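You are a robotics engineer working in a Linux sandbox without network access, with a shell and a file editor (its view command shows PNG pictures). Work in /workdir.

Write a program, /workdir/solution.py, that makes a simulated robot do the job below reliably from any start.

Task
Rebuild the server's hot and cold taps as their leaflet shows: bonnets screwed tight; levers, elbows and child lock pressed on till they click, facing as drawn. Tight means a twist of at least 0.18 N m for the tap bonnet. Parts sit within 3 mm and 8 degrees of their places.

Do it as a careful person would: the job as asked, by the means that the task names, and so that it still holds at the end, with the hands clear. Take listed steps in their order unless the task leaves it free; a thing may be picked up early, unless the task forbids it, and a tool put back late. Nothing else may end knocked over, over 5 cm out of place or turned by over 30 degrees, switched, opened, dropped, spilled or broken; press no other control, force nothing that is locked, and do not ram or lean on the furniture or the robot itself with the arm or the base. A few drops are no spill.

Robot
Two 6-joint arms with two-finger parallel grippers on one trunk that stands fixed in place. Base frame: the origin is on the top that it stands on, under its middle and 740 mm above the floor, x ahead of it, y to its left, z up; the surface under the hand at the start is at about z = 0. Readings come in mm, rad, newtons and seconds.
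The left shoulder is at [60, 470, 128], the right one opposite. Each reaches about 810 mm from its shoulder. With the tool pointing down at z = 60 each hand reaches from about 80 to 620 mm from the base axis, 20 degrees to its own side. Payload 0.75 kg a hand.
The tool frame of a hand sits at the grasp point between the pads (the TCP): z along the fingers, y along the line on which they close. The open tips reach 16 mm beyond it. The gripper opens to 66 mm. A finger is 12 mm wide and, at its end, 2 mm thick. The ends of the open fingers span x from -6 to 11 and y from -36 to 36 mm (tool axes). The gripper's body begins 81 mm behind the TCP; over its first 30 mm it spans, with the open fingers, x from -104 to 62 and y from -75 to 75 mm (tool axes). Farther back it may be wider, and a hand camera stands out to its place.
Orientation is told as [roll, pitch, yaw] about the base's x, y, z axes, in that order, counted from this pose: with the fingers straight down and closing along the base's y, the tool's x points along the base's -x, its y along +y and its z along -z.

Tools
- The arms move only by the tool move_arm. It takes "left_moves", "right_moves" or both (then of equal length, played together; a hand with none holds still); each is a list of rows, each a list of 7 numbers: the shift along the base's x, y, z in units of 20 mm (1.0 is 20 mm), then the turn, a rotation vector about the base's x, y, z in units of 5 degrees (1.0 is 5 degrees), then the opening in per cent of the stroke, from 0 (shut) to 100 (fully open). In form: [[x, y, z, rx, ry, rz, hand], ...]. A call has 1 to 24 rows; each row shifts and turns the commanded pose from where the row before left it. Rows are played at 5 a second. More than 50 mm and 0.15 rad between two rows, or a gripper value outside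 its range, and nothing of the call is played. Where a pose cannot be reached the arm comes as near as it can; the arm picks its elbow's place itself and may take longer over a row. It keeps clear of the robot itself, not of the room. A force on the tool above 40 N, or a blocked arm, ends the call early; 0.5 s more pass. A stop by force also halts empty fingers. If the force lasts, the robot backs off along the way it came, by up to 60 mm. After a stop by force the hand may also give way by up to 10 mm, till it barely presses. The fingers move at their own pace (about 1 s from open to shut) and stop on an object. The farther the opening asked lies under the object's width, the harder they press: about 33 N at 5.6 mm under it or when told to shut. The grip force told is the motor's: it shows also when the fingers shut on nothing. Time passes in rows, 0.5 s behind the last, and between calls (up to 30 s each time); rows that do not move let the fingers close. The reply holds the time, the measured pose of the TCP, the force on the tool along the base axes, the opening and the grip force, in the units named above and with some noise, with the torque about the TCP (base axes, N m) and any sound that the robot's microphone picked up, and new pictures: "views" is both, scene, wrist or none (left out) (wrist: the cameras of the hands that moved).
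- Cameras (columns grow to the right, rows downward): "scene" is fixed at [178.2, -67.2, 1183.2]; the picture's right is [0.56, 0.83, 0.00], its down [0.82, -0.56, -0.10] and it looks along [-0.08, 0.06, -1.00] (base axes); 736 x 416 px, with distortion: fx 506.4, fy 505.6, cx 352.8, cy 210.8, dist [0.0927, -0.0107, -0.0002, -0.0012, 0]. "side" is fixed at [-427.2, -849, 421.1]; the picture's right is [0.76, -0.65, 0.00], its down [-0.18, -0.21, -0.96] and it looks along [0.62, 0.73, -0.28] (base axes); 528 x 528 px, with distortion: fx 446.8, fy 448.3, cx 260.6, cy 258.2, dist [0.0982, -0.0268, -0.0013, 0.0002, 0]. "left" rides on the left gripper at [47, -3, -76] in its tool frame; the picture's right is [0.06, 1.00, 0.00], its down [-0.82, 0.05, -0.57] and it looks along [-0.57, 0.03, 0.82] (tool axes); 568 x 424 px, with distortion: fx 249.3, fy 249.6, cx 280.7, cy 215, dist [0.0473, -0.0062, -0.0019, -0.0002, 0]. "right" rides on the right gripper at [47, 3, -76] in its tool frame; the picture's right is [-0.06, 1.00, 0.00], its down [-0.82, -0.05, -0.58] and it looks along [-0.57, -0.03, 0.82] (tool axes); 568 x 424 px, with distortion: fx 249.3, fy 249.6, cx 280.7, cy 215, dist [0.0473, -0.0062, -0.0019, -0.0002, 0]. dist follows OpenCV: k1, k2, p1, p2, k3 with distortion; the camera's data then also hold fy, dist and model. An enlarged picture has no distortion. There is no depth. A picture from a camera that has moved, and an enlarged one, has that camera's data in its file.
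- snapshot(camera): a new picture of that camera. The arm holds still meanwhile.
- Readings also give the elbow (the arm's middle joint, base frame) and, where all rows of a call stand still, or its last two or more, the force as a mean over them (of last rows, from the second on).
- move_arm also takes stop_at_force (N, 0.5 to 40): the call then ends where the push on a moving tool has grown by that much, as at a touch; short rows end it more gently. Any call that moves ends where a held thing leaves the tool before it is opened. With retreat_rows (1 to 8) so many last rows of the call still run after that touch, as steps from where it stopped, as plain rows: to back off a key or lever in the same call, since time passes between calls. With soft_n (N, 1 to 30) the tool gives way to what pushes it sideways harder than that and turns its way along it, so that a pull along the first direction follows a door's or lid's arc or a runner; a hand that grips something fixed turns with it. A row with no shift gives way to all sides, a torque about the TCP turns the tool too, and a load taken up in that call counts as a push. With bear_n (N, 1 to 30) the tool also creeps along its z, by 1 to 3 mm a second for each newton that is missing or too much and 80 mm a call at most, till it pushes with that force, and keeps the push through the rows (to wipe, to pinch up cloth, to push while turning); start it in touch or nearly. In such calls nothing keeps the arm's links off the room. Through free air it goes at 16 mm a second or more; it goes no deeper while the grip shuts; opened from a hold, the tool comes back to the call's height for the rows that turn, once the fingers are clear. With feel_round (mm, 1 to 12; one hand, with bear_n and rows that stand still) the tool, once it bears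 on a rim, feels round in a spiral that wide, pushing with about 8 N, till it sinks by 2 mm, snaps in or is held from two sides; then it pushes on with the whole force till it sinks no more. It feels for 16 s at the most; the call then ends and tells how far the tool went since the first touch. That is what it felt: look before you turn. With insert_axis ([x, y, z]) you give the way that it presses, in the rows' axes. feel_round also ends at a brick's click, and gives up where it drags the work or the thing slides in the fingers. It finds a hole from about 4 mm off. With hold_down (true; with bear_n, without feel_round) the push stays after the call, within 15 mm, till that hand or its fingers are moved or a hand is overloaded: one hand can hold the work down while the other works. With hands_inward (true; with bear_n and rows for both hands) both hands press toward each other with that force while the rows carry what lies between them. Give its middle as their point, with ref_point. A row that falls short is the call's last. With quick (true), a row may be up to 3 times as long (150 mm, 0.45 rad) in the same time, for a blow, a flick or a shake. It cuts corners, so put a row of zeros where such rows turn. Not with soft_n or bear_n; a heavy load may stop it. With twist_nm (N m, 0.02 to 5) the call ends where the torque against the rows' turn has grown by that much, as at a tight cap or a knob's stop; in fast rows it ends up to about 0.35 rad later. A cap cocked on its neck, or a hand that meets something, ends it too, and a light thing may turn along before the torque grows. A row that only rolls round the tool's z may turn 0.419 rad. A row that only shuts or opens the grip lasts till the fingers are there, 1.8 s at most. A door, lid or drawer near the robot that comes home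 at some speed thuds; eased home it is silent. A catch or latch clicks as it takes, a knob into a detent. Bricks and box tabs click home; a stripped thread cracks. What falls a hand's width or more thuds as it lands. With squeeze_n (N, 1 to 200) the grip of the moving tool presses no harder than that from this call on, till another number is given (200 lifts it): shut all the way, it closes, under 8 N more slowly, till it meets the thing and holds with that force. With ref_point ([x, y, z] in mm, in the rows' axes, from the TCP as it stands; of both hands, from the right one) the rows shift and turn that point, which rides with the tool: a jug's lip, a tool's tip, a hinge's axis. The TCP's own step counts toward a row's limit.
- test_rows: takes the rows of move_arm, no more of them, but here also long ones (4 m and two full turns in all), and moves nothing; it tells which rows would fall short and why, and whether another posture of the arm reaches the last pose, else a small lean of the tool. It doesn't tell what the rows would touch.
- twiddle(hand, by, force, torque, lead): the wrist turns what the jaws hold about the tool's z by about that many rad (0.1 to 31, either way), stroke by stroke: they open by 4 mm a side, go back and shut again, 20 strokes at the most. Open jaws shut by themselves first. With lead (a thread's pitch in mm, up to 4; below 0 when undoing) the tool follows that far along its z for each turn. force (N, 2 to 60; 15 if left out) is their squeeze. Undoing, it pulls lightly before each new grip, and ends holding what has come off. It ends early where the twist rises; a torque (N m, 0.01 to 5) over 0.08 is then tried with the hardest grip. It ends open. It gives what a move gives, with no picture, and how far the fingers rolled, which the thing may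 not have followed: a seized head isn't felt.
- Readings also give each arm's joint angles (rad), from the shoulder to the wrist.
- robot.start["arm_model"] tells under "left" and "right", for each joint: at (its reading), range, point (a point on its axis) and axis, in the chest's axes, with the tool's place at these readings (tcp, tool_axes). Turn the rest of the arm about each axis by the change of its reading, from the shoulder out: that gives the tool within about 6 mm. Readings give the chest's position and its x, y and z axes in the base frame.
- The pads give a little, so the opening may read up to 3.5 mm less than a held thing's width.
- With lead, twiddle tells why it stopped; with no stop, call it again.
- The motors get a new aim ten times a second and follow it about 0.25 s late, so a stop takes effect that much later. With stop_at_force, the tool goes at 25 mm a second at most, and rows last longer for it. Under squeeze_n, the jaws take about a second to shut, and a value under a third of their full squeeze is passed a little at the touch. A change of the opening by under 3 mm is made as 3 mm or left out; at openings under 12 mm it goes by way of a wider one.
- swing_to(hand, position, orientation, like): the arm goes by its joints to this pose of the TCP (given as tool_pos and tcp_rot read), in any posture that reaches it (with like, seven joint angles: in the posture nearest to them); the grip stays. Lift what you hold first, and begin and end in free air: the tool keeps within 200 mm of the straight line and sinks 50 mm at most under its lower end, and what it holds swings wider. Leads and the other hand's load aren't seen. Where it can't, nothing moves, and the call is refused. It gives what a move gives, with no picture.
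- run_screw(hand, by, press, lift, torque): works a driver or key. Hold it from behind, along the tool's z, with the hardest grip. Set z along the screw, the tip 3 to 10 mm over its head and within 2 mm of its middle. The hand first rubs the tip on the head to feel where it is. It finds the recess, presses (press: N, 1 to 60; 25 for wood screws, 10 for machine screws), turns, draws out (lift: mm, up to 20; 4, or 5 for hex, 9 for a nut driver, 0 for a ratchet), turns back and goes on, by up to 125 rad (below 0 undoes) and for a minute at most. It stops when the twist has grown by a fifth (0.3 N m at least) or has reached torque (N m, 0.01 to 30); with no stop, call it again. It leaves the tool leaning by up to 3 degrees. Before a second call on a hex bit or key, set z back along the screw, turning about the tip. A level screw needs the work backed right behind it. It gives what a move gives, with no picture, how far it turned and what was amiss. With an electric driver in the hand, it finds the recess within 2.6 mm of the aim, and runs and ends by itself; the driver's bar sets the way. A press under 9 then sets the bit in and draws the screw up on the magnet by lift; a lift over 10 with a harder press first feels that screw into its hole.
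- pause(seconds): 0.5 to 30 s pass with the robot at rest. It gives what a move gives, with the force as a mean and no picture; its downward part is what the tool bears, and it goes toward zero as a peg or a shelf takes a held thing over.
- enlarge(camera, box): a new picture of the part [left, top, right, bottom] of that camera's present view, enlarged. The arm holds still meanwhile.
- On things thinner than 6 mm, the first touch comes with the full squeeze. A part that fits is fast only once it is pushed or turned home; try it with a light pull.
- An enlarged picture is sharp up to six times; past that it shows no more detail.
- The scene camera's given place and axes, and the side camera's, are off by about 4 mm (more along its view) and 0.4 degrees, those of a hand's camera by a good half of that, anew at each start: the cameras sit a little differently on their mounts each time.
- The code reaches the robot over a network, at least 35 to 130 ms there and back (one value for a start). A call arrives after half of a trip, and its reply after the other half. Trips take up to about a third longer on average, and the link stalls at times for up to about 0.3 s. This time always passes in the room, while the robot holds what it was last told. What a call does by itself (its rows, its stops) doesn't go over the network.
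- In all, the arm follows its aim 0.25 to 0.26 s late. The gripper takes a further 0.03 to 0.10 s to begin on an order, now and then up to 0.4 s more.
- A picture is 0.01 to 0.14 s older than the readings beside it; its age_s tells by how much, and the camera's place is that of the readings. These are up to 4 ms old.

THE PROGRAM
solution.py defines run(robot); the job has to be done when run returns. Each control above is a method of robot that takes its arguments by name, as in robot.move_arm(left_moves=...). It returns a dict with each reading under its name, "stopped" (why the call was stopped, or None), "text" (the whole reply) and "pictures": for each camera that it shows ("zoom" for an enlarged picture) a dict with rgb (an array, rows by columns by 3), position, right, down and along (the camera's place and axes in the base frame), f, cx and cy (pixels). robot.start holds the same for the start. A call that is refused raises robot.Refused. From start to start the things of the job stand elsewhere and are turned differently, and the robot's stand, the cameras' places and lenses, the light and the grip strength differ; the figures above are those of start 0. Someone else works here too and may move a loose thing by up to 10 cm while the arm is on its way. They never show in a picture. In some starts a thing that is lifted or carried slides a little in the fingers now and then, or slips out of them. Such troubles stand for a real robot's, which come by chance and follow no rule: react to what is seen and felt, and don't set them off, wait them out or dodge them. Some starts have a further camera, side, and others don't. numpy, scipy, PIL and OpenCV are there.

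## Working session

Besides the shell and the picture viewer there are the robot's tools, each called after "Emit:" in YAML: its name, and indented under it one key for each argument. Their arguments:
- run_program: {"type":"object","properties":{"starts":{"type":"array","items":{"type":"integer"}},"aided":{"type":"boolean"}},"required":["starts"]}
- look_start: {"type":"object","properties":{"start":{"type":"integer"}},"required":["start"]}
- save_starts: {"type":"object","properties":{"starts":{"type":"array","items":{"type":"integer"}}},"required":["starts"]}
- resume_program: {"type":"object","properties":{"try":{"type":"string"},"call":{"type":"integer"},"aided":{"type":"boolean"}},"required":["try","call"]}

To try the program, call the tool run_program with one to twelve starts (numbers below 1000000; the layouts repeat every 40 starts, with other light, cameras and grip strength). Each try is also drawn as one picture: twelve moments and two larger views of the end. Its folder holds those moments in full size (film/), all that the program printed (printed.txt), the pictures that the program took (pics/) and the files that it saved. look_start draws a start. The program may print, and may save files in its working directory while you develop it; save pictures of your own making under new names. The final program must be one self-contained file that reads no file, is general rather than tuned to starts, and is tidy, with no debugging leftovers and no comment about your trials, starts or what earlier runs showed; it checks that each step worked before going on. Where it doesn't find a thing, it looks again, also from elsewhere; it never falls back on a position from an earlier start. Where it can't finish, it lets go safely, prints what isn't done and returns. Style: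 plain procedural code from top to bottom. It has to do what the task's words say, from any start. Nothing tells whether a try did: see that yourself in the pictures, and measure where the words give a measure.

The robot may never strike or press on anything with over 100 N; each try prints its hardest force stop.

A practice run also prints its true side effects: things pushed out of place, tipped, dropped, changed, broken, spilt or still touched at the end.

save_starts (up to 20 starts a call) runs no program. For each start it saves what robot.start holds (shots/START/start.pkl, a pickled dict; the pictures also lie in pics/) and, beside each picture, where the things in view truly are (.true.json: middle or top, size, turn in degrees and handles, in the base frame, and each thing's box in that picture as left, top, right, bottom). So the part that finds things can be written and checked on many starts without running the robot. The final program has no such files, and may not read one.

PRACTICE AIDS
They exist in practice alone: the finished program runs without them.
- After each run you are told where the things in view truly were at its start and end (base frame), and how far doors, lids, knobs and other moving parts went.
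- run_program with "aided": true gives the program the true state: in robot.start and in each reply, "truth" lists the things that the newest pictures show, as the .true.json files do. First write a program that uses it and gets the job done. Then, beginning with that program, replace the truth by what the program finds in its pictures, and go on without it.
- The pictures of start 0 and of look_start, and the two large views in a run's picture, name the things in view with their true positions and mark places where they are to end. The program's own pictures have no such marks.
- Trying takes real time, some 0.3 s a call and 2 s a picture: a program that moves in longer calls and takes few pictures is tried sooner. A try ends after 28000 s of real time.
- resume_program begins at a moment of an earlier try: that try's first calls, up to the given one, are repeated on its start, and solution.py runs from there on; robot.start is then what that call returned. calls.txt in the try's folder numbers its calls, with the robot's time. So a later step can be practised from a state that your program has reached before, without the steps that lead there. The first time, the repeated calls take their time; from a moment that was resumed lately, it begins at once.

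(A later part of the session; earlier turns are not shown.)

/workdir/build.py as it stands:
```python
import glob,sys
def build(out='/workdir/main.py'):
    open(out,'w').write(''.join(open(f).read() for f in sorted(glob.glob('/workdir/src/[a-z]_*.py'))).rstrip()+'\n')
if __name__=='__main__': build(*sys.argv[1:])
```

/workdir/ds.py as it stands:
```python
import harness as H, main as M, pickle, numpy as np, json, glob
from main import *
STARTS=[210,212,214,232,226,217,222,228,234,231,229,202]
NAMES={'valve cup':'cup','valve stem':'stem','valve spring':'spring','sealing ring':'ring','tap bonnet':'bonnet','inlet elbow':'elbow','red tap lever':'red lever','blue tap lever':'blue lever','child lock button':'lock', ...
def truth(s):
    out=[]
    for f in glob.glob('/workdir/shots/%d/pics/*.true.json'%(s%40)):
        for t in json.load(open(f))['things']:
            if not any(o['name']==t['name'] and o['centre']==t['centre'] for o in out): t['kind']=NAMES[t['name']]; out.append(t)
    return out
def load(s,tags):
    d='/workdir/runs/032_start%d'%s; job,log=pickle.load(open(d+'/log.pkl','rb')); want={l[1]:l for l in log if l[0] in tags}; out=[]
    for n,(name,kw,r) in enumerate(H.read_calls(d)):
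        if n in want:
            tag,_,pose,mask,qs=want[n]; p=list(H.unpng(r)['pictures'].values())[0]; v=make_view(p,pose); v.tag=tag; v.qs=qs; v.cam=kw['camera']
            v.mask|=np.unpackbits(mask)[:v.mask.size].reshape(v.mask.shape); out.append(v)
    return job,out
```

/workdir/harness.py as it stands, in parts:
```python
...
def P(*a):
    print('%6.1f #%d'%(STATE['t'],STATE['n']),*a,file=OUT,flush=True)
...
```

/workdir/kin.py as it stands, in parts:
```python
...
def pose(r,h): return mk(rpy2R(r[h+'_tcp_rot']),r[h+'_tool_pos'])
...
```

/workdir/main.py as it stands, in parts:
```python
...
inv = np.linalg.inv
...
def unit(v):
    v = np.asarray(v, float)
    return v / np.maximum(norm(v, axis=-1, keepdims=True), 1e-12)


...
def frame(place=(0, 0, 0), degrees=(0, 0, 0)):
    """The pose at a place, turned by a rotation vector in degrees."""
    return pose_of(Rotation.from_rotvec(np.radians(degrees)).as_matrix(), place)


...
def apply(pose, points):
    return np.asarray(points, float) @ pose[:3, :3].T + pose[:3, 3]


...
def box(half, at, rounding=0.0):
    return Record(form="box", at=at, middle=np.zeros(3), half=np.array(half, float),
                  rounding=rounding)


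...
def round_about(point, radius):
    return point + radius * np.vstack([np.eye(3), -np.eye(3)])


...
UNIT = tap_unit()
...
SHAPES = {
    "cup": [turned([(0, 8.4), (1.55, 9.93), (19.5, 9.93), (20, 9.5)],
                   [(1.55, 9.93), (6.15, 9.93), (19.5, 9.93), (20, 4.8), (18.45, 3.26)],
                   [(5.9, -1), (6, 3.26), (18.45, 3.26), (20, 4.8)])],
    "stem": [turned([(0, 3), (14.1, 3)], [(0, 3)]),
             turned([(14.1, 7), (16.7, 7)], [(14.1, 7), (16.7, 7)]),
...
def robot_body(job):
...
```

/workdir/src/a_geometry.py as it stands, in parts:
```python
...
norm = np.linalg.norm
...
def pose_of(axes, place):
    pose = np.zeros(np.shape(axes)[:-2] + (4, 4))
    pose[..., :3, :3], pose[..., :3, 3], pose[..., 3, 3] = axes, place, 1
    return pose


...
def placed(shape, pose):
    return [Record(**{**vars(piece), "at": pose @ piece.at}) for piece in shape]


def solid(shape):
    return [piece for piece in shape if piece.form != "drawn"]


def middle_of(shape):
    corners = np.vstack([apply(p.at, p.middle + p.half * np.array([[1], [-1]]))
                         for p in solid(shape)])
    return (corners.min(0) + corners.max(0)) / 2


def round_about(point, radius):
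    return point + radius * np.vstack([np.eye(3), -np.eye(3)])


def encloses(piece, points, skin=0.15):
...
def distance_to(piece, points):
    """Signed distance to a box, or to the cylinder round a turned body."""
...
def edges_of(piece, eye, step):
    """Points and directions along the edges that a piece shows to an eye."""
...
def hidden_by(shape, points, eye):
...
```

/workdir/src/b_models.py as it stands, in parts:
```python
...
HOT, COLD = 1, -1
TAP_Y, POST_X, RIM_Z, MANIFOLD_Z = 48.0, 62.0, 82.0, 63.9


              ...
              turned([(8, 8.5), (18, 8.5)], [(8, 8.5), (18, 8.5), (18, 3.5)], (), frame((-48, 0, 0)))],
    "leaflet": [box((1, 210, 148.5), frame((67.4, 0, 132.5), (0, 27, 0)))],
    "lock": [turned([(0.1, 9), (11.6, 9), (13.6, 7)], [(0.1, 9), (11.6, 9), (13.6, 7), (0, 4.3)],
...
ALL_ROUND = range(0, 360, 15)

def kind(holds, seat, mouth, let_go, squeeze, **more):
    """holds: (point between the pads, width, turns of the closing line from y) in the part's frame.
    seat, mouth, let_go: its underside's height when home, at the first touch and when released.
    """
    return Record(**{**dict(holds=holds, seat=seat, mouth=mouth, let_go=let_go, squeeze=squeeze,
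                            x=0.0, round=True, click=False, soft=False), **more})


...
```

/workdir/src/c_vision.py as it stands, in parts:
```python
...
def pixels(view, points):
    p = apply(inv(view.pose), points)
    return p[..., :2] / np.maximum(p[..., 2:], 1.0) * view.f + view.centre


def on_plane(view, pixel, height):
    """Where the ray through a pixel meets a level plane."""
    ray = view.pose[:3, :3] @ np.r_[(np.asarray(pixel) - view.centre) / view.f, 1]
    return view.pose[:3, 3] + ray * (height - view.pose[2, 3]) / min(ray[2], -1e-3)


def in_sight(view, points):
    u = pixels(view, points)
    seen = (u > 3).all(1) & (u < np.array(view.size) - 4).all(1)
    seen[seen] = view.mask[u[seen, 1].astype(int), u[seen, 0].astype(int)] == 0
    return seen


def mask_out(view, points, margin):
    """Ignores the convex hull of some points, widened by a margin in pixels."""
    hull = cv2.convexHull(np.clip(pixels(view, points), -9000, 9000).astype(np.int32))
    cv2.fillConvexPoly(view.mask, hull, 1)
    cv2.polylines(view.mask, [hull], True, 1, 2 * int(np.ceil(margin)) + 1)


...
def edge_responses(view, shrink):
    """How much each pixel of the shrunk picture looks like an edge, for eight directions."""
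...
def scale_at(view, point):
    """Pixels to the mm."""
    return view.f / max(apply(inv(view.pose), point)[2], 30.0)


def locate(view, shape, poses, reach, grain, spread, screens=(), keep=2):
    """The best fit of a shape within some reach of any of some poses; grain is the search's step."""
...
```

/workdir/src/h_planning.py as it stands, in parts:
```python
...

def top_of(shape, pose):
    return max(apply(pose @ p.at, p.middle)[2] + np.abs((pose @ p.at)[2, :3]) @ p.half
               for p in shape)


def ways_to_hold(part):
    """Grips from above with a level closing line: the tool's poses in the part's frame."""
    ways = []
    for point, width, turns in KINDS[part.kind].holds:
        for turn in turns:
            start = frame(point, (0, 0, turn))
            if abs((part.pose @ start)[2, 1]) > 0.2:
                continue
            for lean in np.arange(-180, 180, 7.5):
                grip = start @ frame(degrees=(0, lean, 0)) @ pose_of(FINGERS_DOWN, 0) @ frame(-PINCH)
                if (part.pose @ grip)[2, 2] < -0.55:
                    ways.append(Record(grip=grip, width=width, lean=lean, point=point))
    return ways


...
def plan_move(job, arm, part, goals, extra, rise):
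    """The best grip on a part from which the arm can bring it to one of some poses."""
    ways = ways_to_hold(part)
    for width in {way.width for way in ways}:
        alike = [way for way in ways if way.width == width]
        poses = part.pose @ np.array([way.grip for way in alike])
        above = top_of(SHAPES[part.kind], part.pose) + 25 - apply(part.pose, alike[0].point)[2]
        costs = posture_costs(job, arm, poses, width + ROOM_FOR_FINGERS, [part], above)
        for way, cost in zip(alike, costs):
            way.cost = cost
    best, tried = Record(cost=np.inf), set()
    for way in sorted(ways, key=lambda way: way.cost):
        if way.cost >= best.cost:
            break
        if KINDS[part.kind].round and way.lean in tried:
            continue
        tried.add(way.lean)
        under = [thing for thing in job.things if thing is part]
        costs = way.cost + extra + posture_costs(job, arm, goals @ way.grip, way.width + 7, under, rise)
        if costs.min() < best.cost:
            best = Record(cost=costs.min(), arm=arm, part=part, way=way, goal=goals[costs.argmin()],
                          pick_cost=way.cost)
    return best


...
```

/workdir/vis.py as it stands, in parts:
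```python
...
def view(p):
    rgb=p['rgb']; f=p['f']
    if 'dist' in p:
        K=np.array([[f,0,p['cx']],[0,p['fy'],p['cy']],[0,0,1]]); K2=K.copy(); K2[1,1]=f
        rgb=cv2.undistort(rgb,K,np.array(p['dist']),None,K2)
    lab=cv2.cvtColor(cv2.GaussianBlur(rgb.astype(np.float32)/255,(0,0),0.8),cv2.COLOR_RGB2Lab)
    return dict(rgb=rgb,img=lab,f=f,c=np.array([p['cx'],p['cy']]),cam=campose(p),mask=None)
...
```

View /workdir/tmp/a.png

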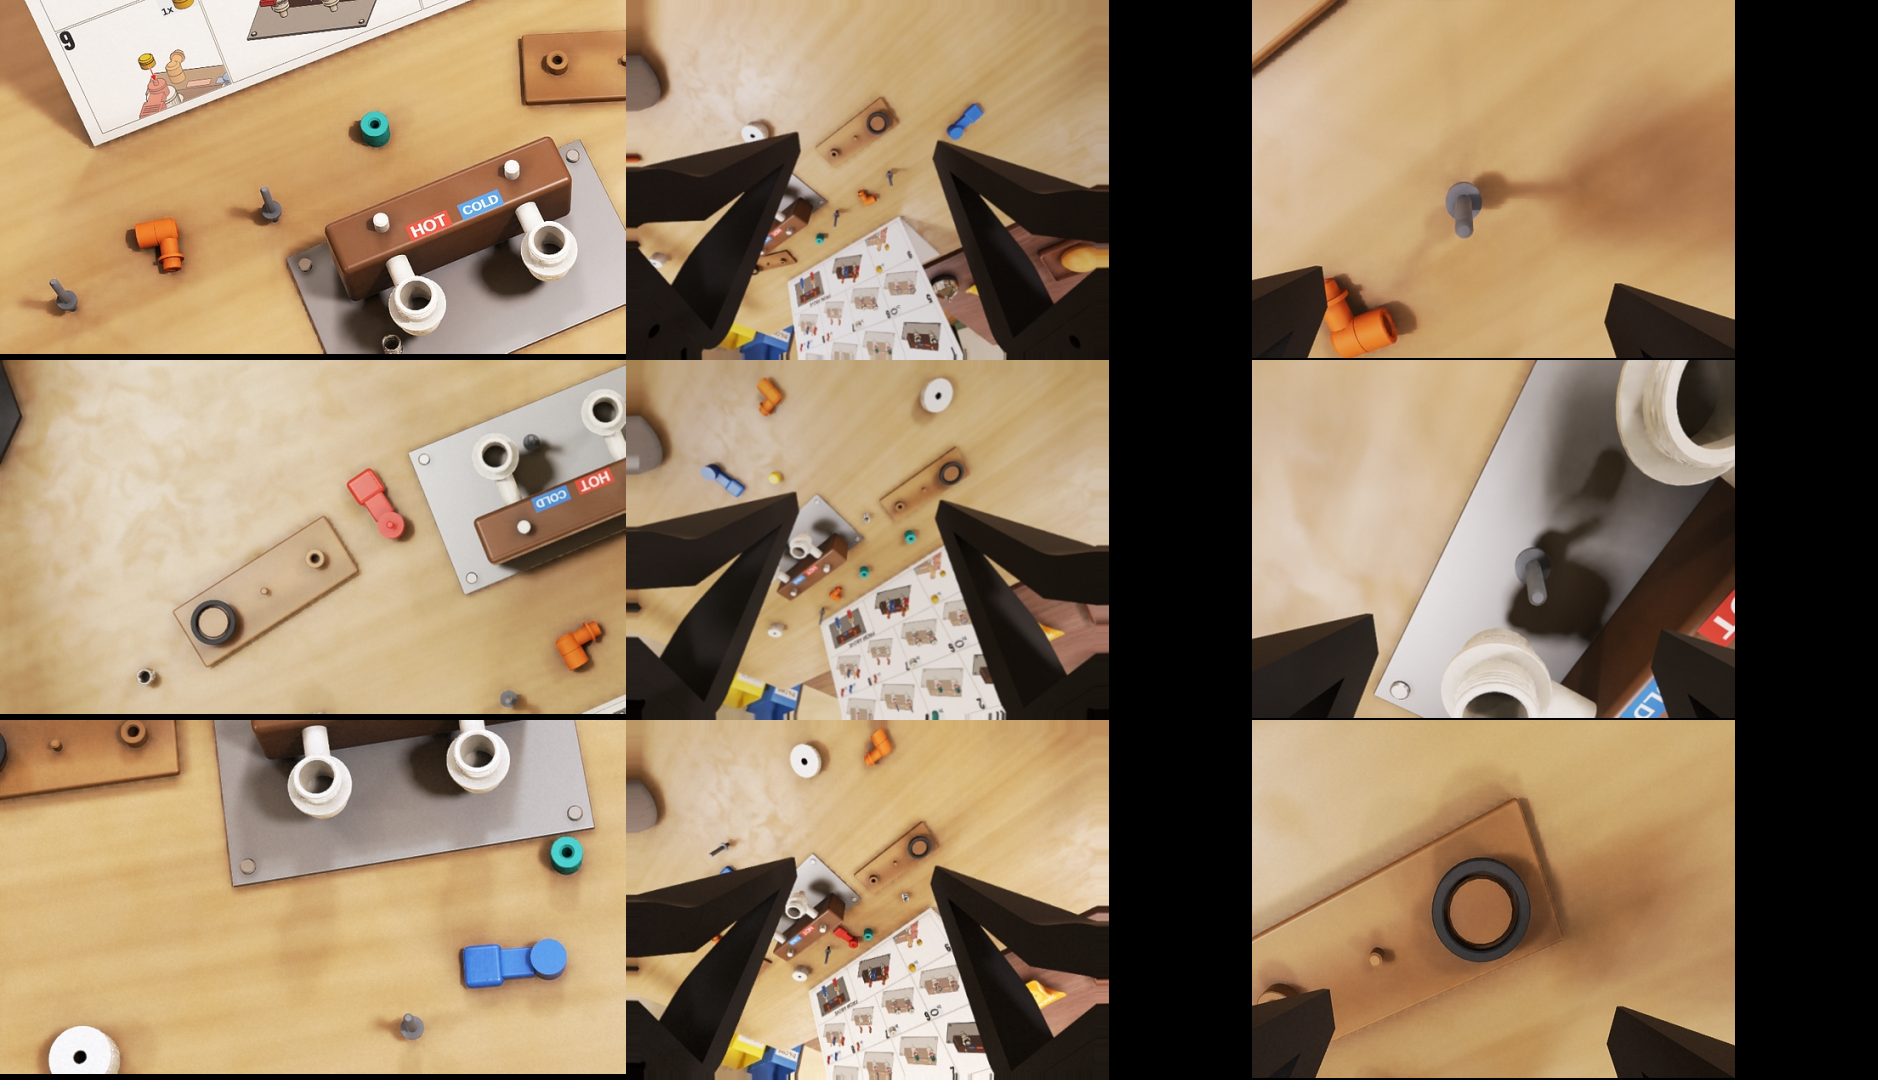

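```bash
cd /workdir && cat > t23.py <<'E'
from ds import *
import collections
D=collections.defaultdict(list); ims=[]
for s in STARTS:
    job,vs=load(s,('scene','tile','wtile','close')); tr=truth(s)
    sc=vs[0]; f=locate(sc,UNIT,[job.unit],15,2,(15,15,5,.5,.5,2)); fix=job.unit@inv(f.pose)
    for v in vs[1:]:
        if v.cam=='scene': v.pose=fix@v.pose
        lab=v.lab; 
        for t in tr:
            if t['kind'] in('leaflet','block') or (t['tilt']>20 and t['kind']=='spring'): continue
            c=np.array(t['centre']); k=t['kind']
            if not in_sight(v,round_about(c,25)).all() or scale_at(v,c)<.9: continue
            if k=='elbow': 
                u=pixels(v,c).astype(int); r=int(14*scale_at(v,c)); P=lab[max(u[1]-r,0):u[1]+r,max(u[0]-r,0):u[0]+r].reshape(-1,3); P=P[np.argsort(-P[:,1])[:len(P)//4]]
                if np.median(P[:,1])<25: continue
            else:
                T=frame((c[0],c[1],t['foot_top_z'][0]),(0,0,t['yaw']))
                Ts=[T] if 'lever' not in k else [T@frame(degrees=(0,0,a))@frame((20.5,0,0)) for a in (90,-90)]
                g=locate(v,SHAPES[k],Ts,10,1,(5,5,.3,.1,.1,5),keep=1)
                if g.quality<.55: continue
                pts={'cup':[(7*np.cos(a),7*np.sin(a),20) for a in range(12)],'stem':[(0,0,z) for z in range(18,51,3)],'spring':[(5.8*np.cos(a),5.8*np.sin(a),15) for a in range(12)],'ring':[(16.5*np.cos(a),16.5*np.sin(a),5) for a in range(12)],'bonnet':[(12*np.cos(a),12*np.sin(a),22.4) for a in range(12)],'lock':[(4*np.cos(a),4*np.sin(a),13.6) for a in range(12)]}.get(k,[(-x,0,10.4) for x in range(15,48,3)])
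                u=pixels(v,apply(g.pose,pts)).round().astype(int); u=np.clip(u,0,np.array(v.size)-1); P=lab[u[:,1],u[:,0]]
                D[k+'q'].append(g.quality)
            u=np.clip(pixels(v,round_about(c*[1,1,0],45)[[0,1,3,4]]).astype(int),0,np.array(v.size)-1); B=np.median(lab[u[:,1],u[:,0]],0)
            D[k].append(np.median(P,0)); D['table'].append(B)
for k,x in D.items():
    x=np.array(x)
    if k.endswith('q'): print(k,np.percentile(x,[0,10,50,90]).round(2)); continue
    h=np.degrees(np.arctan2(x[:,2],x[:,1]))%360; C=np.hypot(x[:,1],x[:,2]); pc=[0,5,50,95,100]
    print('%-10s'%k,len(x),'L',np.percentile(x[:,0],pc).round(),'C',np.percentile(C,pc).round(),'h',np.percentile(h,pc).round(),'a',np.percentile(x[:,1],pc).round(),'b',np.percentile(x[:,2],pc).round())
E
python t23.py
```

```text
stemq [0.61 0.77 0.86 0.91]
stem       92 L [16. 23. 38. 50. 69.] C [ 1.  3.  7. 14. 15.] h [ 0. 31. 56. 74. 89.] a [0. 2. 4. 6. 8.] b [ 0.  1.  6. 13. 14.]
table      624 L [ 6. 44. 72. 86. 95.] C [ 2. 17. 34. 42. 45.] h [52. 64. 78. 85. 93.] a [-1.  3.  7. 15. 20.] b [ 2. 16. 33. 41. 43.]
ringq [0.61 0.69 0.78 0.84]
ring       94 L [12. 18. 27. 36. 39.] C [ 1.  2.  3.  8. 10.] h [  2.   9.  41.  77. 359.] a [0. 1. 3. 5. 6.] b [-1.  0.  2.  6.  9.]
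blue leverq [0.68 0.83 0.91 0.95]
blue lever 38 L [26. 38. 58. 83. 89.] C [16. 19. 44. 53. 55.] h [254. 262. 276. 288. 289.] a [-6. -5.  4. 13. 17.] b [-52. -51. -44. -18. -16.]
cupq [0.57 0.76 0.8  0.84]
cup        76 L [36. 55. 73. 84. 90.] C [22. 30. 36. 40. 42.] h [174. 179. 188. 194. 195.] a [-42. -40. -36. -29. -22.] b [-10.  -8.  -5.   1.   3.]
elbow      88 L [33. 44. 54. 61. 64.] C [43. 61. 69. 74. 78.] h [41. 48. 52. 58. 65.] a [26. 32. 42. 47. 49.] b [33. 47. 55. 60. 61.]
springq [0.56 0.64 0.77 0.85]
spring     78 L [27. 54. 74. 83. 86.] C [ 5.  7. 13. 19. 20.] h [46. 58. 72. 81. 88.] a [0. 2. 4. 7. 9.] b [ 4.  6. 12. 18. 19.]
bonnetq [0.6  0.78 0.87 0.9 ]
bonnet     82 L [ 76.  84.  95. 100. 100.] C [ 0.  0.  4. 11. 17.] h [  0.   0.  81. 270. 347.] a [-2. -1.  1.  3.  4.] b [-1. -0.  4. 11. 16.]
red leverq [0.74 0.84 0.87 0.91]
red lever  39 L [30. 46. 55. 64. 72.] C [40. 53. 73. 81. 82.] h [33. 35. 37. 39. 40.] a [33. 43. 59. 64. 66.] b [24. 31. 44. 50. 51.]
lockq [0.61 0.73 0.83 0.89]
lock       37 L [79. 81. 91. 97. 97.] C [17. 36. 76. 82. 86.] h [ 91.  91.  99. 104. 112.] a [-19. -17. -10.  -2.  -2.] b [16. 35. 76. 82. 86.]
```

```bash
cd /workdir && cat > t24.py <<'E'
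from ds import *
res=[]
V=[]
for s in (210,228,229,232):
    job,vs=load(s,('scene','wide')); sc=vs[0]; f=locate(sc,UNIT,[job.unit],15,2,(15,15,5,.5,.5,2)); sc.pose=job.unit@inv(f.pose)@sc.pose
    g=locate(sc,SHAPES['leaflet'],[frame((x,y,0),(0,0,a)) for x in (380,480) for y in (-150,0,150) for a in range(-12,13,3)],85,6,(15,15,.1,.01,.01,5),keep=5)
    V.append((g.pose,[sc,vs[1],vs[3]]))
for L in (297,310,320,330):
  for tilt in (27,30,33,36):
    sh=[box((1,210,L/2),frame(degrees=(0,tilt,0))@frame((0,0,L/2)))]; out=[]
    for T,vs in V:
        fs=[locate(v,sh,[T],45,4,(15,15,.1,.01,.01,5),keep=1) for v in vs]; out.append([(f.quality,f.pose[0,3]) for f in fs])
    out=np.array(out); print(L,tilt,out[...,0].mean(0),out[...,1].std(1),out[2,:,1])
E
python t24.py
```

```text
297 27 [0.82 0.69 0.79] [2.01 5.26 0.62 6.08] [413.29 412.18 413.63]
297 30 [0.82 0.74 0.87] [2.06 3.95 0.2  2.13] [413.14 412.66 412.98]
297 33 [0.8  0.73 0.75] [1.98 2.27 0.22 4.42] [413.06 412.8  412.52]
297 36 [0.74 0.63 0.69] [ 2.02  4.44  0.71 10.88] [412.94 414.33 412.75]
310 27 [0.88 0.69 0.8 ] [1.99 2.17 0.64 2.8 ] [413.29 412.19 413.7 ]
310 30 [0.84 0.74 0.88] [2.03 5.7  0.2  2.15] [413.14 412.66 412.98]
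310 33 [0.78 0.74 0.76] [2.02 9.11 0.22 5.96] [413.06 412.81 412.52]
310 36 [0.74 0.63 0.7 ] [ 2.02 11.85  0.71 15.35] [412.94 414.32 412.71]
320 27 [0.84 0.69 0.81] [1.98 7.66 0.61 2.83] [413.29 412.18 413.62]
320 30 [0.84 0.74 0.89] [ 2.02 10.9   0.21  3.88] [413.15 412.65 412.98]
320 33 [0.75 0.74 0.76] [ 2.03 14.84  0.26  2.78] [413.08 413.03 412.51]
320 36 [0.73 0.64 0.7 ] [ 2.02 17.64  0.69 18.95] [412.97 414.32 412.75]
330 27 [0.83 0.69 0.81] [ 1.97 13.24  0.62  2.29] [413.29 412.19 413.64]
330 30 [0.79 0.74 0.89] [ 2.02 16.55  0.2   3.03] [413.15 412.66 412.97]
330 33 [0.71 0.74 0.77] [ 2.02 20.68  0.26  4.2 ] [413.08 413.04 412.51]
330 36 [0.67 0.63 0.72] [2.02 2.31 0.71 2.86] [412.99 414.32 412.7 ]
```

```bash
cd /workdir && python - <<'E'
p='src/b_models.py'; s=open(p).read()
s=s.replace('[box((1, 210, 148.5), frame((67.4, 0, 132.5), (0, 27, 0)))]','[box((1, 210, 152), frame((76, 0, 132), (0, 30, 0)))]')
a=s.index('def kind(')
s=s[:a]+'''def kind(count, colour, rests, holds, seat, mouth, let_go, squeeze, **more):
    """colour: the range of its lightness, chroma and hue.
    rests: the ways it can rest on a top, as turns about its x, y and z; the usual ones lead.
    holds: (point between the pads, width, turns of the closing line from y) in the part's frame.
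    seat, mouth, let_go: its underside's height when home, at the first touch and when released.
    """
    usual = dict(usual=1, x=0.0, round=True, soft=False, stir=0.6, top=None)
    return Record(count=count, colour=np.array(colour), rests=rests, holds=holds, seat=seat,
                  mouth=mouth, let_go=let_go, squeeze=squeeze, **{**usual, **more})


def lever_kind(colour, tilt):
    return kind(1, colour, [UPRIGHT, (180, -tilt, 0), (90, 0, -2.5), (-90, 0, 2.5)],
                [((0, 0, 9), 22, (-15, 0, 15, 165, 180, 195))], 95, 108.2, 99, 15,
                round=False, top=(18.8, 13))


UPRIGHT, LYING, INVERTED = (0, 0, 0), (0, 90, 0), (180, 0, 0)
ANY_HUE = (-180, 540)
KINDS = {
    "cup": kind(2, [(15, 101), (12, 150), (160, 215)], [UPRIGHT, LYING, INVERTED],
                [((0, 0, 15), 19.8, ALL_ROUND)], 50, RIM_Z, 73, 5, soft=True, stir=1.2),
    "stem": kind(2, [(0, 72), (0, 19), ANY_HUE], [UPRIGHT, (0, 96.7, 0)],
                 [((0, 0, 32), 6, ALL_ROUND)], 56, 70, 60, 10),
    "spring": kind(2, [(0, 101), (0, 24), ANY_HUE], [UPRIGHT, LYING],
                   [((0, 0, 9.5), 12.6, ALL_ROUND)], 72.7, 108, 90, 8, usual=2),
    "ring": kind(2, [(0, 55), (0, 15), ANY_HUE], [UPRIGHT],
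                 [((0, 0, -4.5), 36.8, ALL_ROUND)], 66, RIM_Z, 76, 200),
    "bonnet": kind(2, [(55, 101), (0, 21), ANY_HUE], [UPRIGHT, LYING, INVERTED],
                   [((0, 0, 12), 37, ALL_ROUND)], 77, 88, 78, 12),
    "elbow": kind(2, [(15, 90), (46, 150), (39, 68)], [(90, 0, -5.3), (-90, 0, 5.3), UPRIGHT],
                  [((0, 0, 15), 18, (0, 180)), ((9.9, 0, 20.35), 37.8, (90, 270))],
                  64, 76, 67, 6, usual=2, x=POST_X, round=False, soft=True, top=(28, 0)),
    "red lever": lever_kind([(15, 95), (22, 150), (5, 43)], 18),
    "blue lever": lever_kind([(10, 101), (11, 150), (240, 305)], 12.5),
    "lock": kind(1, [(45, 101), (14, 150), (88, 120)], [UPRIGHT, LYING, INVERTED],
                 [((0, 0, 6.5), 18, ALL_ROUND)], 114, 121, 117, 12, top=(13.6, 0)),
}
'''
s=s.replace("TAP_Y, POST_X, RIM_Z, MANIFOLD_Z = 48.0, 62.0, 82.0, 63.9","TAP_Y, POST_X, RIM_Z, MANIFOLD_Z = 48.0, 62.0, 82.0, 63.9\nPEDESTAL = np.array([48.0, 0, 18])")
open(p,'w').write(s)
p='src/a_geometry.py'; s=open(p).read()
s=s.replace('def round_about(','''def hull_points(piece):
    """Points whose convex hull is the piece, with some more along its length."""
    if piece.form == "box":
        steps = np.linspace(-1, 1, 4)
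        return apply(piece.at, piece.half * np.stack(np.meshgrid(*[steps] * 3), -1).reshape(-1, 3))
    z = np.r_[piece.profile[:, 0], np.linspace(*piece.profile[[0, -1], 0], 5)][:, None]
    r, a = np.interp(z, *piece.profile.T), np.radians(np.arange(0, 360, 15))
    return apply(piece.at, np.stack([r * np.cos(a), r * np.sin(a), z + 0 * a], -1).reshape(-1, 3))


def heights_of(shape, pose):
    z = apply(pose, np.vstack([hull_points(piece) for piece in solid(shape)]))[:, 2]
    return z.min(), z.max()


def inner_points(shape):
    points = []
    for piece in solid(shape):
        steps = np.stack(np.meshgrid(*[np.linspace(-0.85, 0.85, 6)] * 3), -1).reshape(-1, 3)
        grid = apply(piece.at, piece.middle + piece.half * steps)
        points.append(grid[encloses(piece, grid)])
    return np.vstack(points)


def round_about(''')
open(p,'w').write(s)
p='src/h_planning.py'; s=open(p).read()
a=s.index('def top_of'); b=s.index('def ways_to_hold')
s=s[:a]+s[b:]; s=s.replace('top_of(SHAPES[part.kind], part.pose)','heights_of(SHAPES[part.kind], part.pose)[1]')
open(p,'w').write(s)
E
cat > src/g_finding.py <<'E'


# ----------------------------------------------------------------------------------- finding

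def thing(name, pose, quality=1.0, doubt=3.0):
    """side: the tap that it is fitted to; doubt: the margin that the arms keep from it."""
    return Record(kind=name, pose=pose, quality=quality, doubt=doubt, side=None, held=None)


def place_of(part):
    return apply(part.pose, middle_of(SHAPES[part.kind]))


def loose(job, name):
    return [part for part in job.things if part.kind == name and part.side is None]


def forget(job, gone):
    job.things = [part for part in job.things if not any(part is other for other in gone)]


def fitted_pieces(job, without=None):
    return [piece for part in job.things if part.side is not None and part is not without
            for piece in placed(SHAPES[part.kind], part.pose)]


def floor_at(job, point):
    """The height of the top, plate or block under a point."""
    slabs = placed(UNIT[1:2], job.unit)
    slabs += [placed(SHAPES["block"], block.pose)[0] for block in loose(job, "block")]
    return max([0.0] + [2 * slab.half[2] for slab in slabs
                        if distance_to(slab, np.r_[point[:2], slab.half[2]]) < 0])


def resting(name, rest):
    """A part's pose at rest on the origin, with its middle straight above that."""
    turn = pose_of(Rotation.from_euler("XYZ", rest, degrees=True).as_matrix(), 0)
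    middle = apply(turn, middle_of(SHAPES[name]))
    return frame((-middle[0], -middle[1], -heights_of(SHAPES[name], turn)[0])) @ turn


def headings_for(name, rest, step):
    return (0,) if KINDS[name].round and rest[1] == 0 else range(0, 360, step)


def coloured(view, name):
    """Which pixels have a part's colour."""
    light, a, b = np.moveaxis(view.lab, 2, 0)
    values = light, np.hypot(a, b), np.degrees(np.arctan2(b, a)) % 360
    return np.all([(v >= low) & (v <= high) for v, (low, high) in zip(values, KINDS[name].colour)], 0)


def colour_share(view, name, pose, screens=()):
    """How much of a part has its colour, as far as it is in sight."""
    points = apply(pose, inner_points(SHAPES[name]))
    points = points[in_sight(view, points) & ~hidden_by(screens, points, view.pose[:3, 3])]
    x, y = np.round(pixels(view, points)).astype(int).T
    return float(coloured(view, name)[y, x].mean()) if len(points) else 0.0


def mask_known(job, view):
    """Ignores the robot, the leaflet and what stands on the unit's plate."""
    pieces = [(piece, 6) for piece in robot_body(job)]
    pieces += [(piece, 1.5) for piece in placed(UNIT[:1] + UNIT[2:], job.unit) + fitted_pieces(job)]
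    pieces += [(placed(SHAPES["leaflet"], board.pose)[0], 4) for board in loose(job, "leaflet")]
    for piece, margin in pieces:
        points = hull_points(piece) if piece.form != "drawn" else np.zeros((0, 3))
        points = points[apply(inv(view.pose), points)[:, 2] > 40]
        if len(points):
            mask_out(view, points, margin * scale_at(view, points.mean(0)))


def likely_places(job, view, name, scale):
    """Points on the top where there are edges of a part's colour, the likeliest first."""
    size = norm(np.ptp(inner_points(SHAPES[name])[:, :2], axis=0))
    edges = np.maximum(edge_responses(view, 1), 0).max(0)
    near = np.ones((int(1.5 * scale) * 2 + 1,) * 2, np.uint8)
    signs = edges * cv2.dilate(coloured(view, name).astype(np.uint8), near)
    signs = cv2.GaussianBlur(signs * (cv2.dilate(view.mask, near) == 0), (0, 0), 0.3 * size * scale)
    around = cv2.dilate(signs, np.ones((int(0.6 * size * scale) * 2 + 1,) * 2, np.uint8))
    y, x = np.nonzero((signs >= around) & (signs > 0.012))
    height = middle_of(SHAPES[name])[2] + PEDESTAL[2] * (name == "ring")
    places = [on_plane(view, (x[i], y[i]), height) for i in np.argsort(-signs[y, x])]
    return [p for p in places if p[0] > -160
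            and min(norm(p[:2] - arm.shoulder[:2]) for arm in job.arms) < 660][:10]


def identify(job, view, name, place, rests, reach):
    """The best fit of a part at rest near some place, or None."""
    shape, floor, fits = SHAPES[name], floor_at(job, place), []
    pixel, grain = pixels(view, place), max(0.8, 1.2 / scale_at(view, place))
    for height in {floor, PEDESTAL[2]} if name == "ring" else {floor}:
        for rest in rests:
            at_rest = resting(name, rest)
            foot = on_plane(view, pixel, height + apply(at_rest, middle_of(shape))[2])
            poses = [frame((*foot[:2], height), (0, 0, turn)) @ at_rest
                     for turn in headings_for(name, rest, 12)]
            found = locate(view, shape, poses, reach, grain * (1 + (len(poses) > 1)),
                           (4, 4, 0.7, 1, 1, 7))
            whole = sum(len(edges_of(piece, apply(inv(found.pose), view.pose[:3, 3]), 1)[0])
                        for piece in shape)
            seen = in_sight(view, apply(found.pose, inner_points(shape))).mean()
            if seen > 0.7 and colour_share(view, name, found.pose) > 0.45:
                fits.append(thing(name, found.pose, found.quality))
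    best = max(fits, key=lambda part: part.quality, default=None)
    return best if best and best.quality > 0.55 else None
E
python build.py; cat > t25.py <<'E'
from ds import *
import time,sys,collections
from multiprocessing import Pool
def one(s):
    job,vs=load(s,('scene',sys.argv[1])); tr=truth(s); out=[]
    for a,(q,w) in zip(job.arms,vs[0].qs): a.q=q
    sc=vs[0]; f=locate(sc,UNIT,[job.unit],15,2,(15,15,5,.5,.5,2)); fix=job.unit@inv(f.pose); sc.pose=fix@sc.pose
    g=locate(sc,SHAPES['leaflet'],[frame((x,y,0),(0,0,a)) for x in (400,500) for y in (-150,0,150) for a in range(-12,13,3)],85,6,(15,15,.1,.01,.01,5),keep=5)
    job.things=[thing('leaflet',g.pose)] if g.quality>.55 else []
    t0=time.process_time(); nc=collections.Counter()
    for i,v in enumerate(vs[1:]):
        if v.cam=='scene': v.pose=fix@v.pose
        mask_known(job,v); scale=scale_at(v,on_plane(v,np.array(v.size)/2,0))
        for k,spec in KINDS.items():
            for p in likely_places(job,v,k,scale):
                nc[k]+=1
                r=identify(job,v,k,p,spec.rests[:spec.usual],12)
                if r:
                    c=place_of(r); t=min((t for t in tr if t['kind'] not in('block','leaflet')),key=lambda t:norm(t['centre'][:2]-c[:2])); d=norm(t['centre'][:2]-c[:2])
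                    out.append((k,r.quality,t['kind'] if d<16 else None,tuple(t['centre']),d,c,i,r.pose[2,2]))
    miss=[(t['kind'],t['centre']) for t in tr if t['kind'] in KINDS and not any(o[0]==o[2]==t['kind'] and o[3]==tuple(t['centre']) for o in out)]
    false=[(o[0],round(o[1],2),o[2],o[5].round().tolist(),o[6]) for o in out if o[0]!=o[2] and not any(p[0]==p[2] and p[3]==o[3] and o[2] and p[1]>o[1] for p in out)]
    best={}
    for o in out:
        if o[0]==o[2]: best[o[3]]=max(best.get(o[3],(0,)),(round(o[1],2),o[0],round(o[4])))
    return s,round(time.process_time()-t0),sum(nc.values()),'leaf %.2f'%g.quality,'MISS',miss if sys.argv[1]!='close' else '','FALSE',false,'weak',[(b[0],b[1],b[2]) for b in best.values() if b[0]<.68]
with Pool(2) as p:
    for r in p.imap(one,STARTS): print(*[str(x).replace('np.float64','') for x in r])
E
python t25.py tile
```

```text
210 21 289 leaf 0.91 MISS [] FALSE [('spring', 0.56, None, [322.0, 274.0, 7.0], 1), ('spring', 0.6, None, [306.0, 48.0, 6.0], 4), ('spring', 0.62, None, [333.0, 48.0, 7.0], 4), ('stem', 0.58, None, [254.0, 51.0, 26.0], 5), ('spring', 0.58, None, [-31.0, 51.0, 6.0], 6), ('spring', 0.56, None, [200.0, -447.0, 6.0], 8), ('spring', 0.58, None, [-65.0, -138.0, 6.0], 10), ('spring', 0.58, None, [77.0, -721.0, 7.0], 11), ('spring', 0.68, None, [-144.0, -440.0, 6.0], 12), ('spring', 0.66, None, [-138.0, -489.0, 6.0], 13)] weak []
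212 30 378 leaf 0.84 MISS [] FALSE [('spring', 0.67, None, [426.0, 686.0, 6.0], 0), ('spring', 0.6, None, [540.0, 736.0, 6.0], 0), ('spring', 0.67, None, [435.0, 698.0, 6.0], 0), ('spring', 0.58, None, [-160.0, 578.0, 7.0], 3), ('spring', 0.66, None, [-163.0, 552.0, 6.0], 3), ('spring', 0.59, None, [-163.0, 404.0, 6.0], 3), ('spring', 0.57, None, [-163.0, 449.0, 7.0], 3), ('spring', 0.65, None, [-119.0, -74.0, 7.0], 11), ('spring', 0.58, None, [544.0, -705.0, 6.0], 13), ('spring', 0.62, None, [428.0, -663.0, 6.0], 13), ('spring', 0.56, None, [443.0, -681.0, 6.0], 13), ('spring', 0.56, None, [165.0, -699.0, 6.0], 14)] weak []
214 28 367 leaf 0.89 MISS [] FALSE [('spring', 0.7, None, [500.0, 672.0, 6.0], 1), ('spring', 0.65, None, [401.0, 647.0, 7.0], 1), ('spring', 0.65, None, [407.0, 655.0, 6.0], 1), ('spring', 0.59, None, [-77.0, -167.0, 6.0], 11), ('spring', 0.56, None, [-97.0, -136.0, 7.0], 11), ('spring', 0.61, None, [517.0, -752.0, 6.0], 12), ('spring', 0.65, None, [417.0, -708.0, 6.0], 12), ('spring', 0.68, None, [411.0, -697.0, 6.0], 12)] weak []
232 25 350 leaf 0.93 MISS [('stem', [288.0, 25.0, 30.0])] FALSE [('spring', 0.72, None, [186.0, -722.0, 7.0], 1), ('spring', 0.64, None, [75.0, -692.0, 6.0], 1), ('spring', 0.56, None, [51.0, -721.0, 6.0], 1), ('spring', 0.56, None, [69.0, -709.0, 7.0], 1), ('spring', 0.64, None, [175.0, -773.0, 7.0], 1), ('spring', 0.56, None, [302.0, -747.0, 7.0], 2), ('spring', 0.64, None, [246.0, -682.0, 6.0], 2), ('spring', 0.61, None, [253.0, -660.0, 6.0], 2), ('spring', 0.63, None, [218.0, -816.0, 7.0], 2), ('stem', 0.81, None, [316.0, -175.0, 26.0], 5), ('spring', 0.59, 'stem', [295.0, 28.0, 11.0], 5), ('spring', 0.6, None, [361.0, -279.0, 6.0], 5), ('spring', 0.76, None, [229.0, 630.0, 6.0], 8), ('spring', 0.56, None, [314.0, 42.0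, 11.0], 9), ('spring', 0.67, None, [263.0, 772.0, 7.0], 11), ('spring', 0.7, None, [384.0, 1000.0, 7.0], 11), ('spring', 0.62, None, [250.0, 700.0, 6.0], 11), ('spring', 0.67, None, [236.0, 669.0, 6.0], 11)] weak []
226 23 343 leaf 0.91 MISS [('elbow', [444.0, 111.0, 10.0])] FALSE [('spring', 0.62, None, [424.0, 654.0, 6.0], 0), ('spring', 0.58, None, [475.0, 671.0, 6.0], 0), ('spring', 0.59, None, [-44.0, 762.0, 7.0], 2), ('spring', 0.6, None, [-44.0, 671.0, 7.0], 2), ('spring', 0.67, None, [328.0, 232.0, 7.0], 4), ('spring', 0.57, None, [-142.0, -222.0, 7.0], 10), ('spring', 0.6, None, [-150.0, -275.0, 6.0], 10), ('spring', 0.59, None, [-138.0, -197.0, 7.0], 10), ('spring', 0.59, None, [-57.0, -255.0, 7.0], 10), ('spring', 0.59, None, [-58.0, -265.0, 7.0], 10), ('spring', 0.65, None, [-148.0, -261.0, 7.0], 10), ('spring', 0.69, None, [424.0, -715.0, 7.0], 12), ('spring', 0.69, None, [429.0, -724.0, 6.0], 12), ('spring', 0.67, None, [532.0, -767.0, 6.0], 12), ('spring', 0.64, None, [541.0, -778.0, 7.0], 12), ('spring', 0.58, None, [-153.0, -296.0, 7.0], 14)] weak []
217 28 295 leaf 0.89 MISS [('ring', [427.0, 303.0, 21.0])] FALSE [('spring', 0.6, None, [568.0, 339.0, 6.0], 0), ('spring', 0.59, None, [565.0, 338.0, 6.0], 0), ('ring', 0.69, None, [443.0, 308.0, 2.0], 1), ('spring', 0.65, None, [485.0, -897.0, 6.0], 11), ('spring', 0.6, None, [467.0, -765.0, 6.0], 11)] weak []
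222 29 275 leaf 0.86 MISS [('ring', [329.0, -174.0, 21.0])] FALSE [('stem', 0.62, 'spring', [401.0, 102.0, 26.0], 4), ('spring', 0.58, None, [74.0, -213.0, 6.0], 8)] weak [(0.55, 'spring', 4)]
228 30 338 leaf 0.95 MISS [] FALSE [('spring', 0.57, None, [610.0, 741.0, 6.0], 0), ('spring', 0.62, None, [409.0, 792.0, 7.0], 1), ('spring', 0.58, None, [334.0, 689.0, 6.0], 1), ('spring', 0.58, None, [178.0, 627.0, 7.0], 2), ('stem', 0.62, None, [392.0, 217.0, 26.0], 3), ('spring', 0.56, None, [404.0, 226.0, 6.0], 3), ('spring', 0.59, None, [458.0, -680.0, 7.0], 6), ('spring', 0.55, None, [455.0, -634.0, 6.0], 6), ('spring', 0.6, None, [400.0, -626.0, 6.0], 6), ('spring', 0.62, None, [403.0, -628.0, 6.0], 6), ('spring', 0.65, None, [495.0, -650.0, 6.0], 6), ('spring', 0.58, None, [173.0, -655.0, 7.0], 9), ('spring', 0.57, None, [88.0, -730.0, 7.0], 9)] weak []
234 25 319 leaf 0.91 MISS [] FALSE [('spring', 0.59, None, [500.0, 681.0, 7.0], 1), ('spring', 0.69, None, [405.0, 654.0, 6.0], 1), ('stem', 0.57, None, [387.0, 166.0, 26.0], 5), ('spring', 0.55, None, [224.0, 177.0, 7.0], 5), ('spring', 0.67, None, [397.0, -692.0, 6.0], 7), ('spring', 0.66, None, [397.0, -692.0, 6.0], 7), ('spring', 0.64, None, [505.0, -758.0, 6.0], 7), ('spring', 0.64, None, [497.0, -746.0, 7.0], 7), ('spring', 0.62, None, [404.0, -708.0, 6.0], 7), ('spring', 0.56, None, [327.0, -346.0, 6.0], 8), ('stem', 0.57, None, [-153.0, -148.0, 26.0], 10), ('spring', 0.61, None, [-152.0, -149.0, 7.0], 10), ('spring', 0.68, None, [85.0, -765.0, 7.0], 11), ('spring', 0.63, None, [47.0, -738.0, 7.0], 11)] weak []
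231 22 292 leaf 0.91 MISS [] FALSE [('spring', 0.59, None, [562.0, -892.0, 6.0], 12), ('spring', 0.58, None, [512.0, -865.0, 6.0], 12), ('spring', 0.65, None, [486.0, -729.0, 6.0], 12), ('spring', 0.64, None, [395.0, -698.0, 6.0], 13), ('spring', 0.68, None, [391.0, -691.0, 6.0], 13), ('spring', 0.64, None, [395.0, -698.0, 6.0], 13), ('spring', 0.57, None, [427.0, -708.0, 7.0], 13)] weak []
229 26 436 leaf 0.94 MISS [] FALSE [('spring', 0.65, None, [-95.0, -54.0, 7.0], 7), ('spring', 0.57, None, [-95.0, 81.0, 7.0], 7), ('spring', 0.56, None, [-98.0, 119.0, 6.0], 7), ('spring', 0.57, None, [-95.0, 79.0, 7.0], 7), ('spring', 0.65, None, [-94.0, -45.0, 7.0], 11), ('spring', 0.56, None, [-88.0, -112.0, 7.0], 11), ('spring', 0.61, None, [431.0, -701.0, 7.0], 12), ('spring', 0.62, None, [526.0, -725.0, 6.0], 12), ('spring', 0.65, None, [424.0, -691.0, 6.0], 12), ('spring', 0.62, None, [535.0, -735.0, 6.0], 12)] weak []
202 32 397 leaf 0.95 MISS [('bonnet', [453.0, 108.0, 12.0])] FALSE [('spring', 0.59, None, [438.0, 712.0, 6.0], 0), ('spring', 0.57, None, [360.0, 673.0, 7.0], 1), ('spring', 0.57, None, [360.0, 672.0, 6.0], 1), ('spring', 0.57, 'bonnet', [451.0, 100.0, 6.0], 4), ('spring', 0.57, None, [444.0, 121.0, 7.0], 5), ('spring', 0.59, None, [495.0, -797.0, 7.0], 12), ('spring', 0.59, None, [495.0, -797.0, 7.0], 12), ('spring', 0.58, None, [486.0, -793.0, 7.0], 13), ('spring', 0.62, None, [277.0, -813.0, 6.0], 13), ('spring', 0.59, None, [465.0, -831.0, 6.0], 13), ('spring', 0.6, None, [-119.0, -592.0, 6.0], 15), ('spring', 0.73, None, [-106.0, -668.0, 7.0], 15)] weak []
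```

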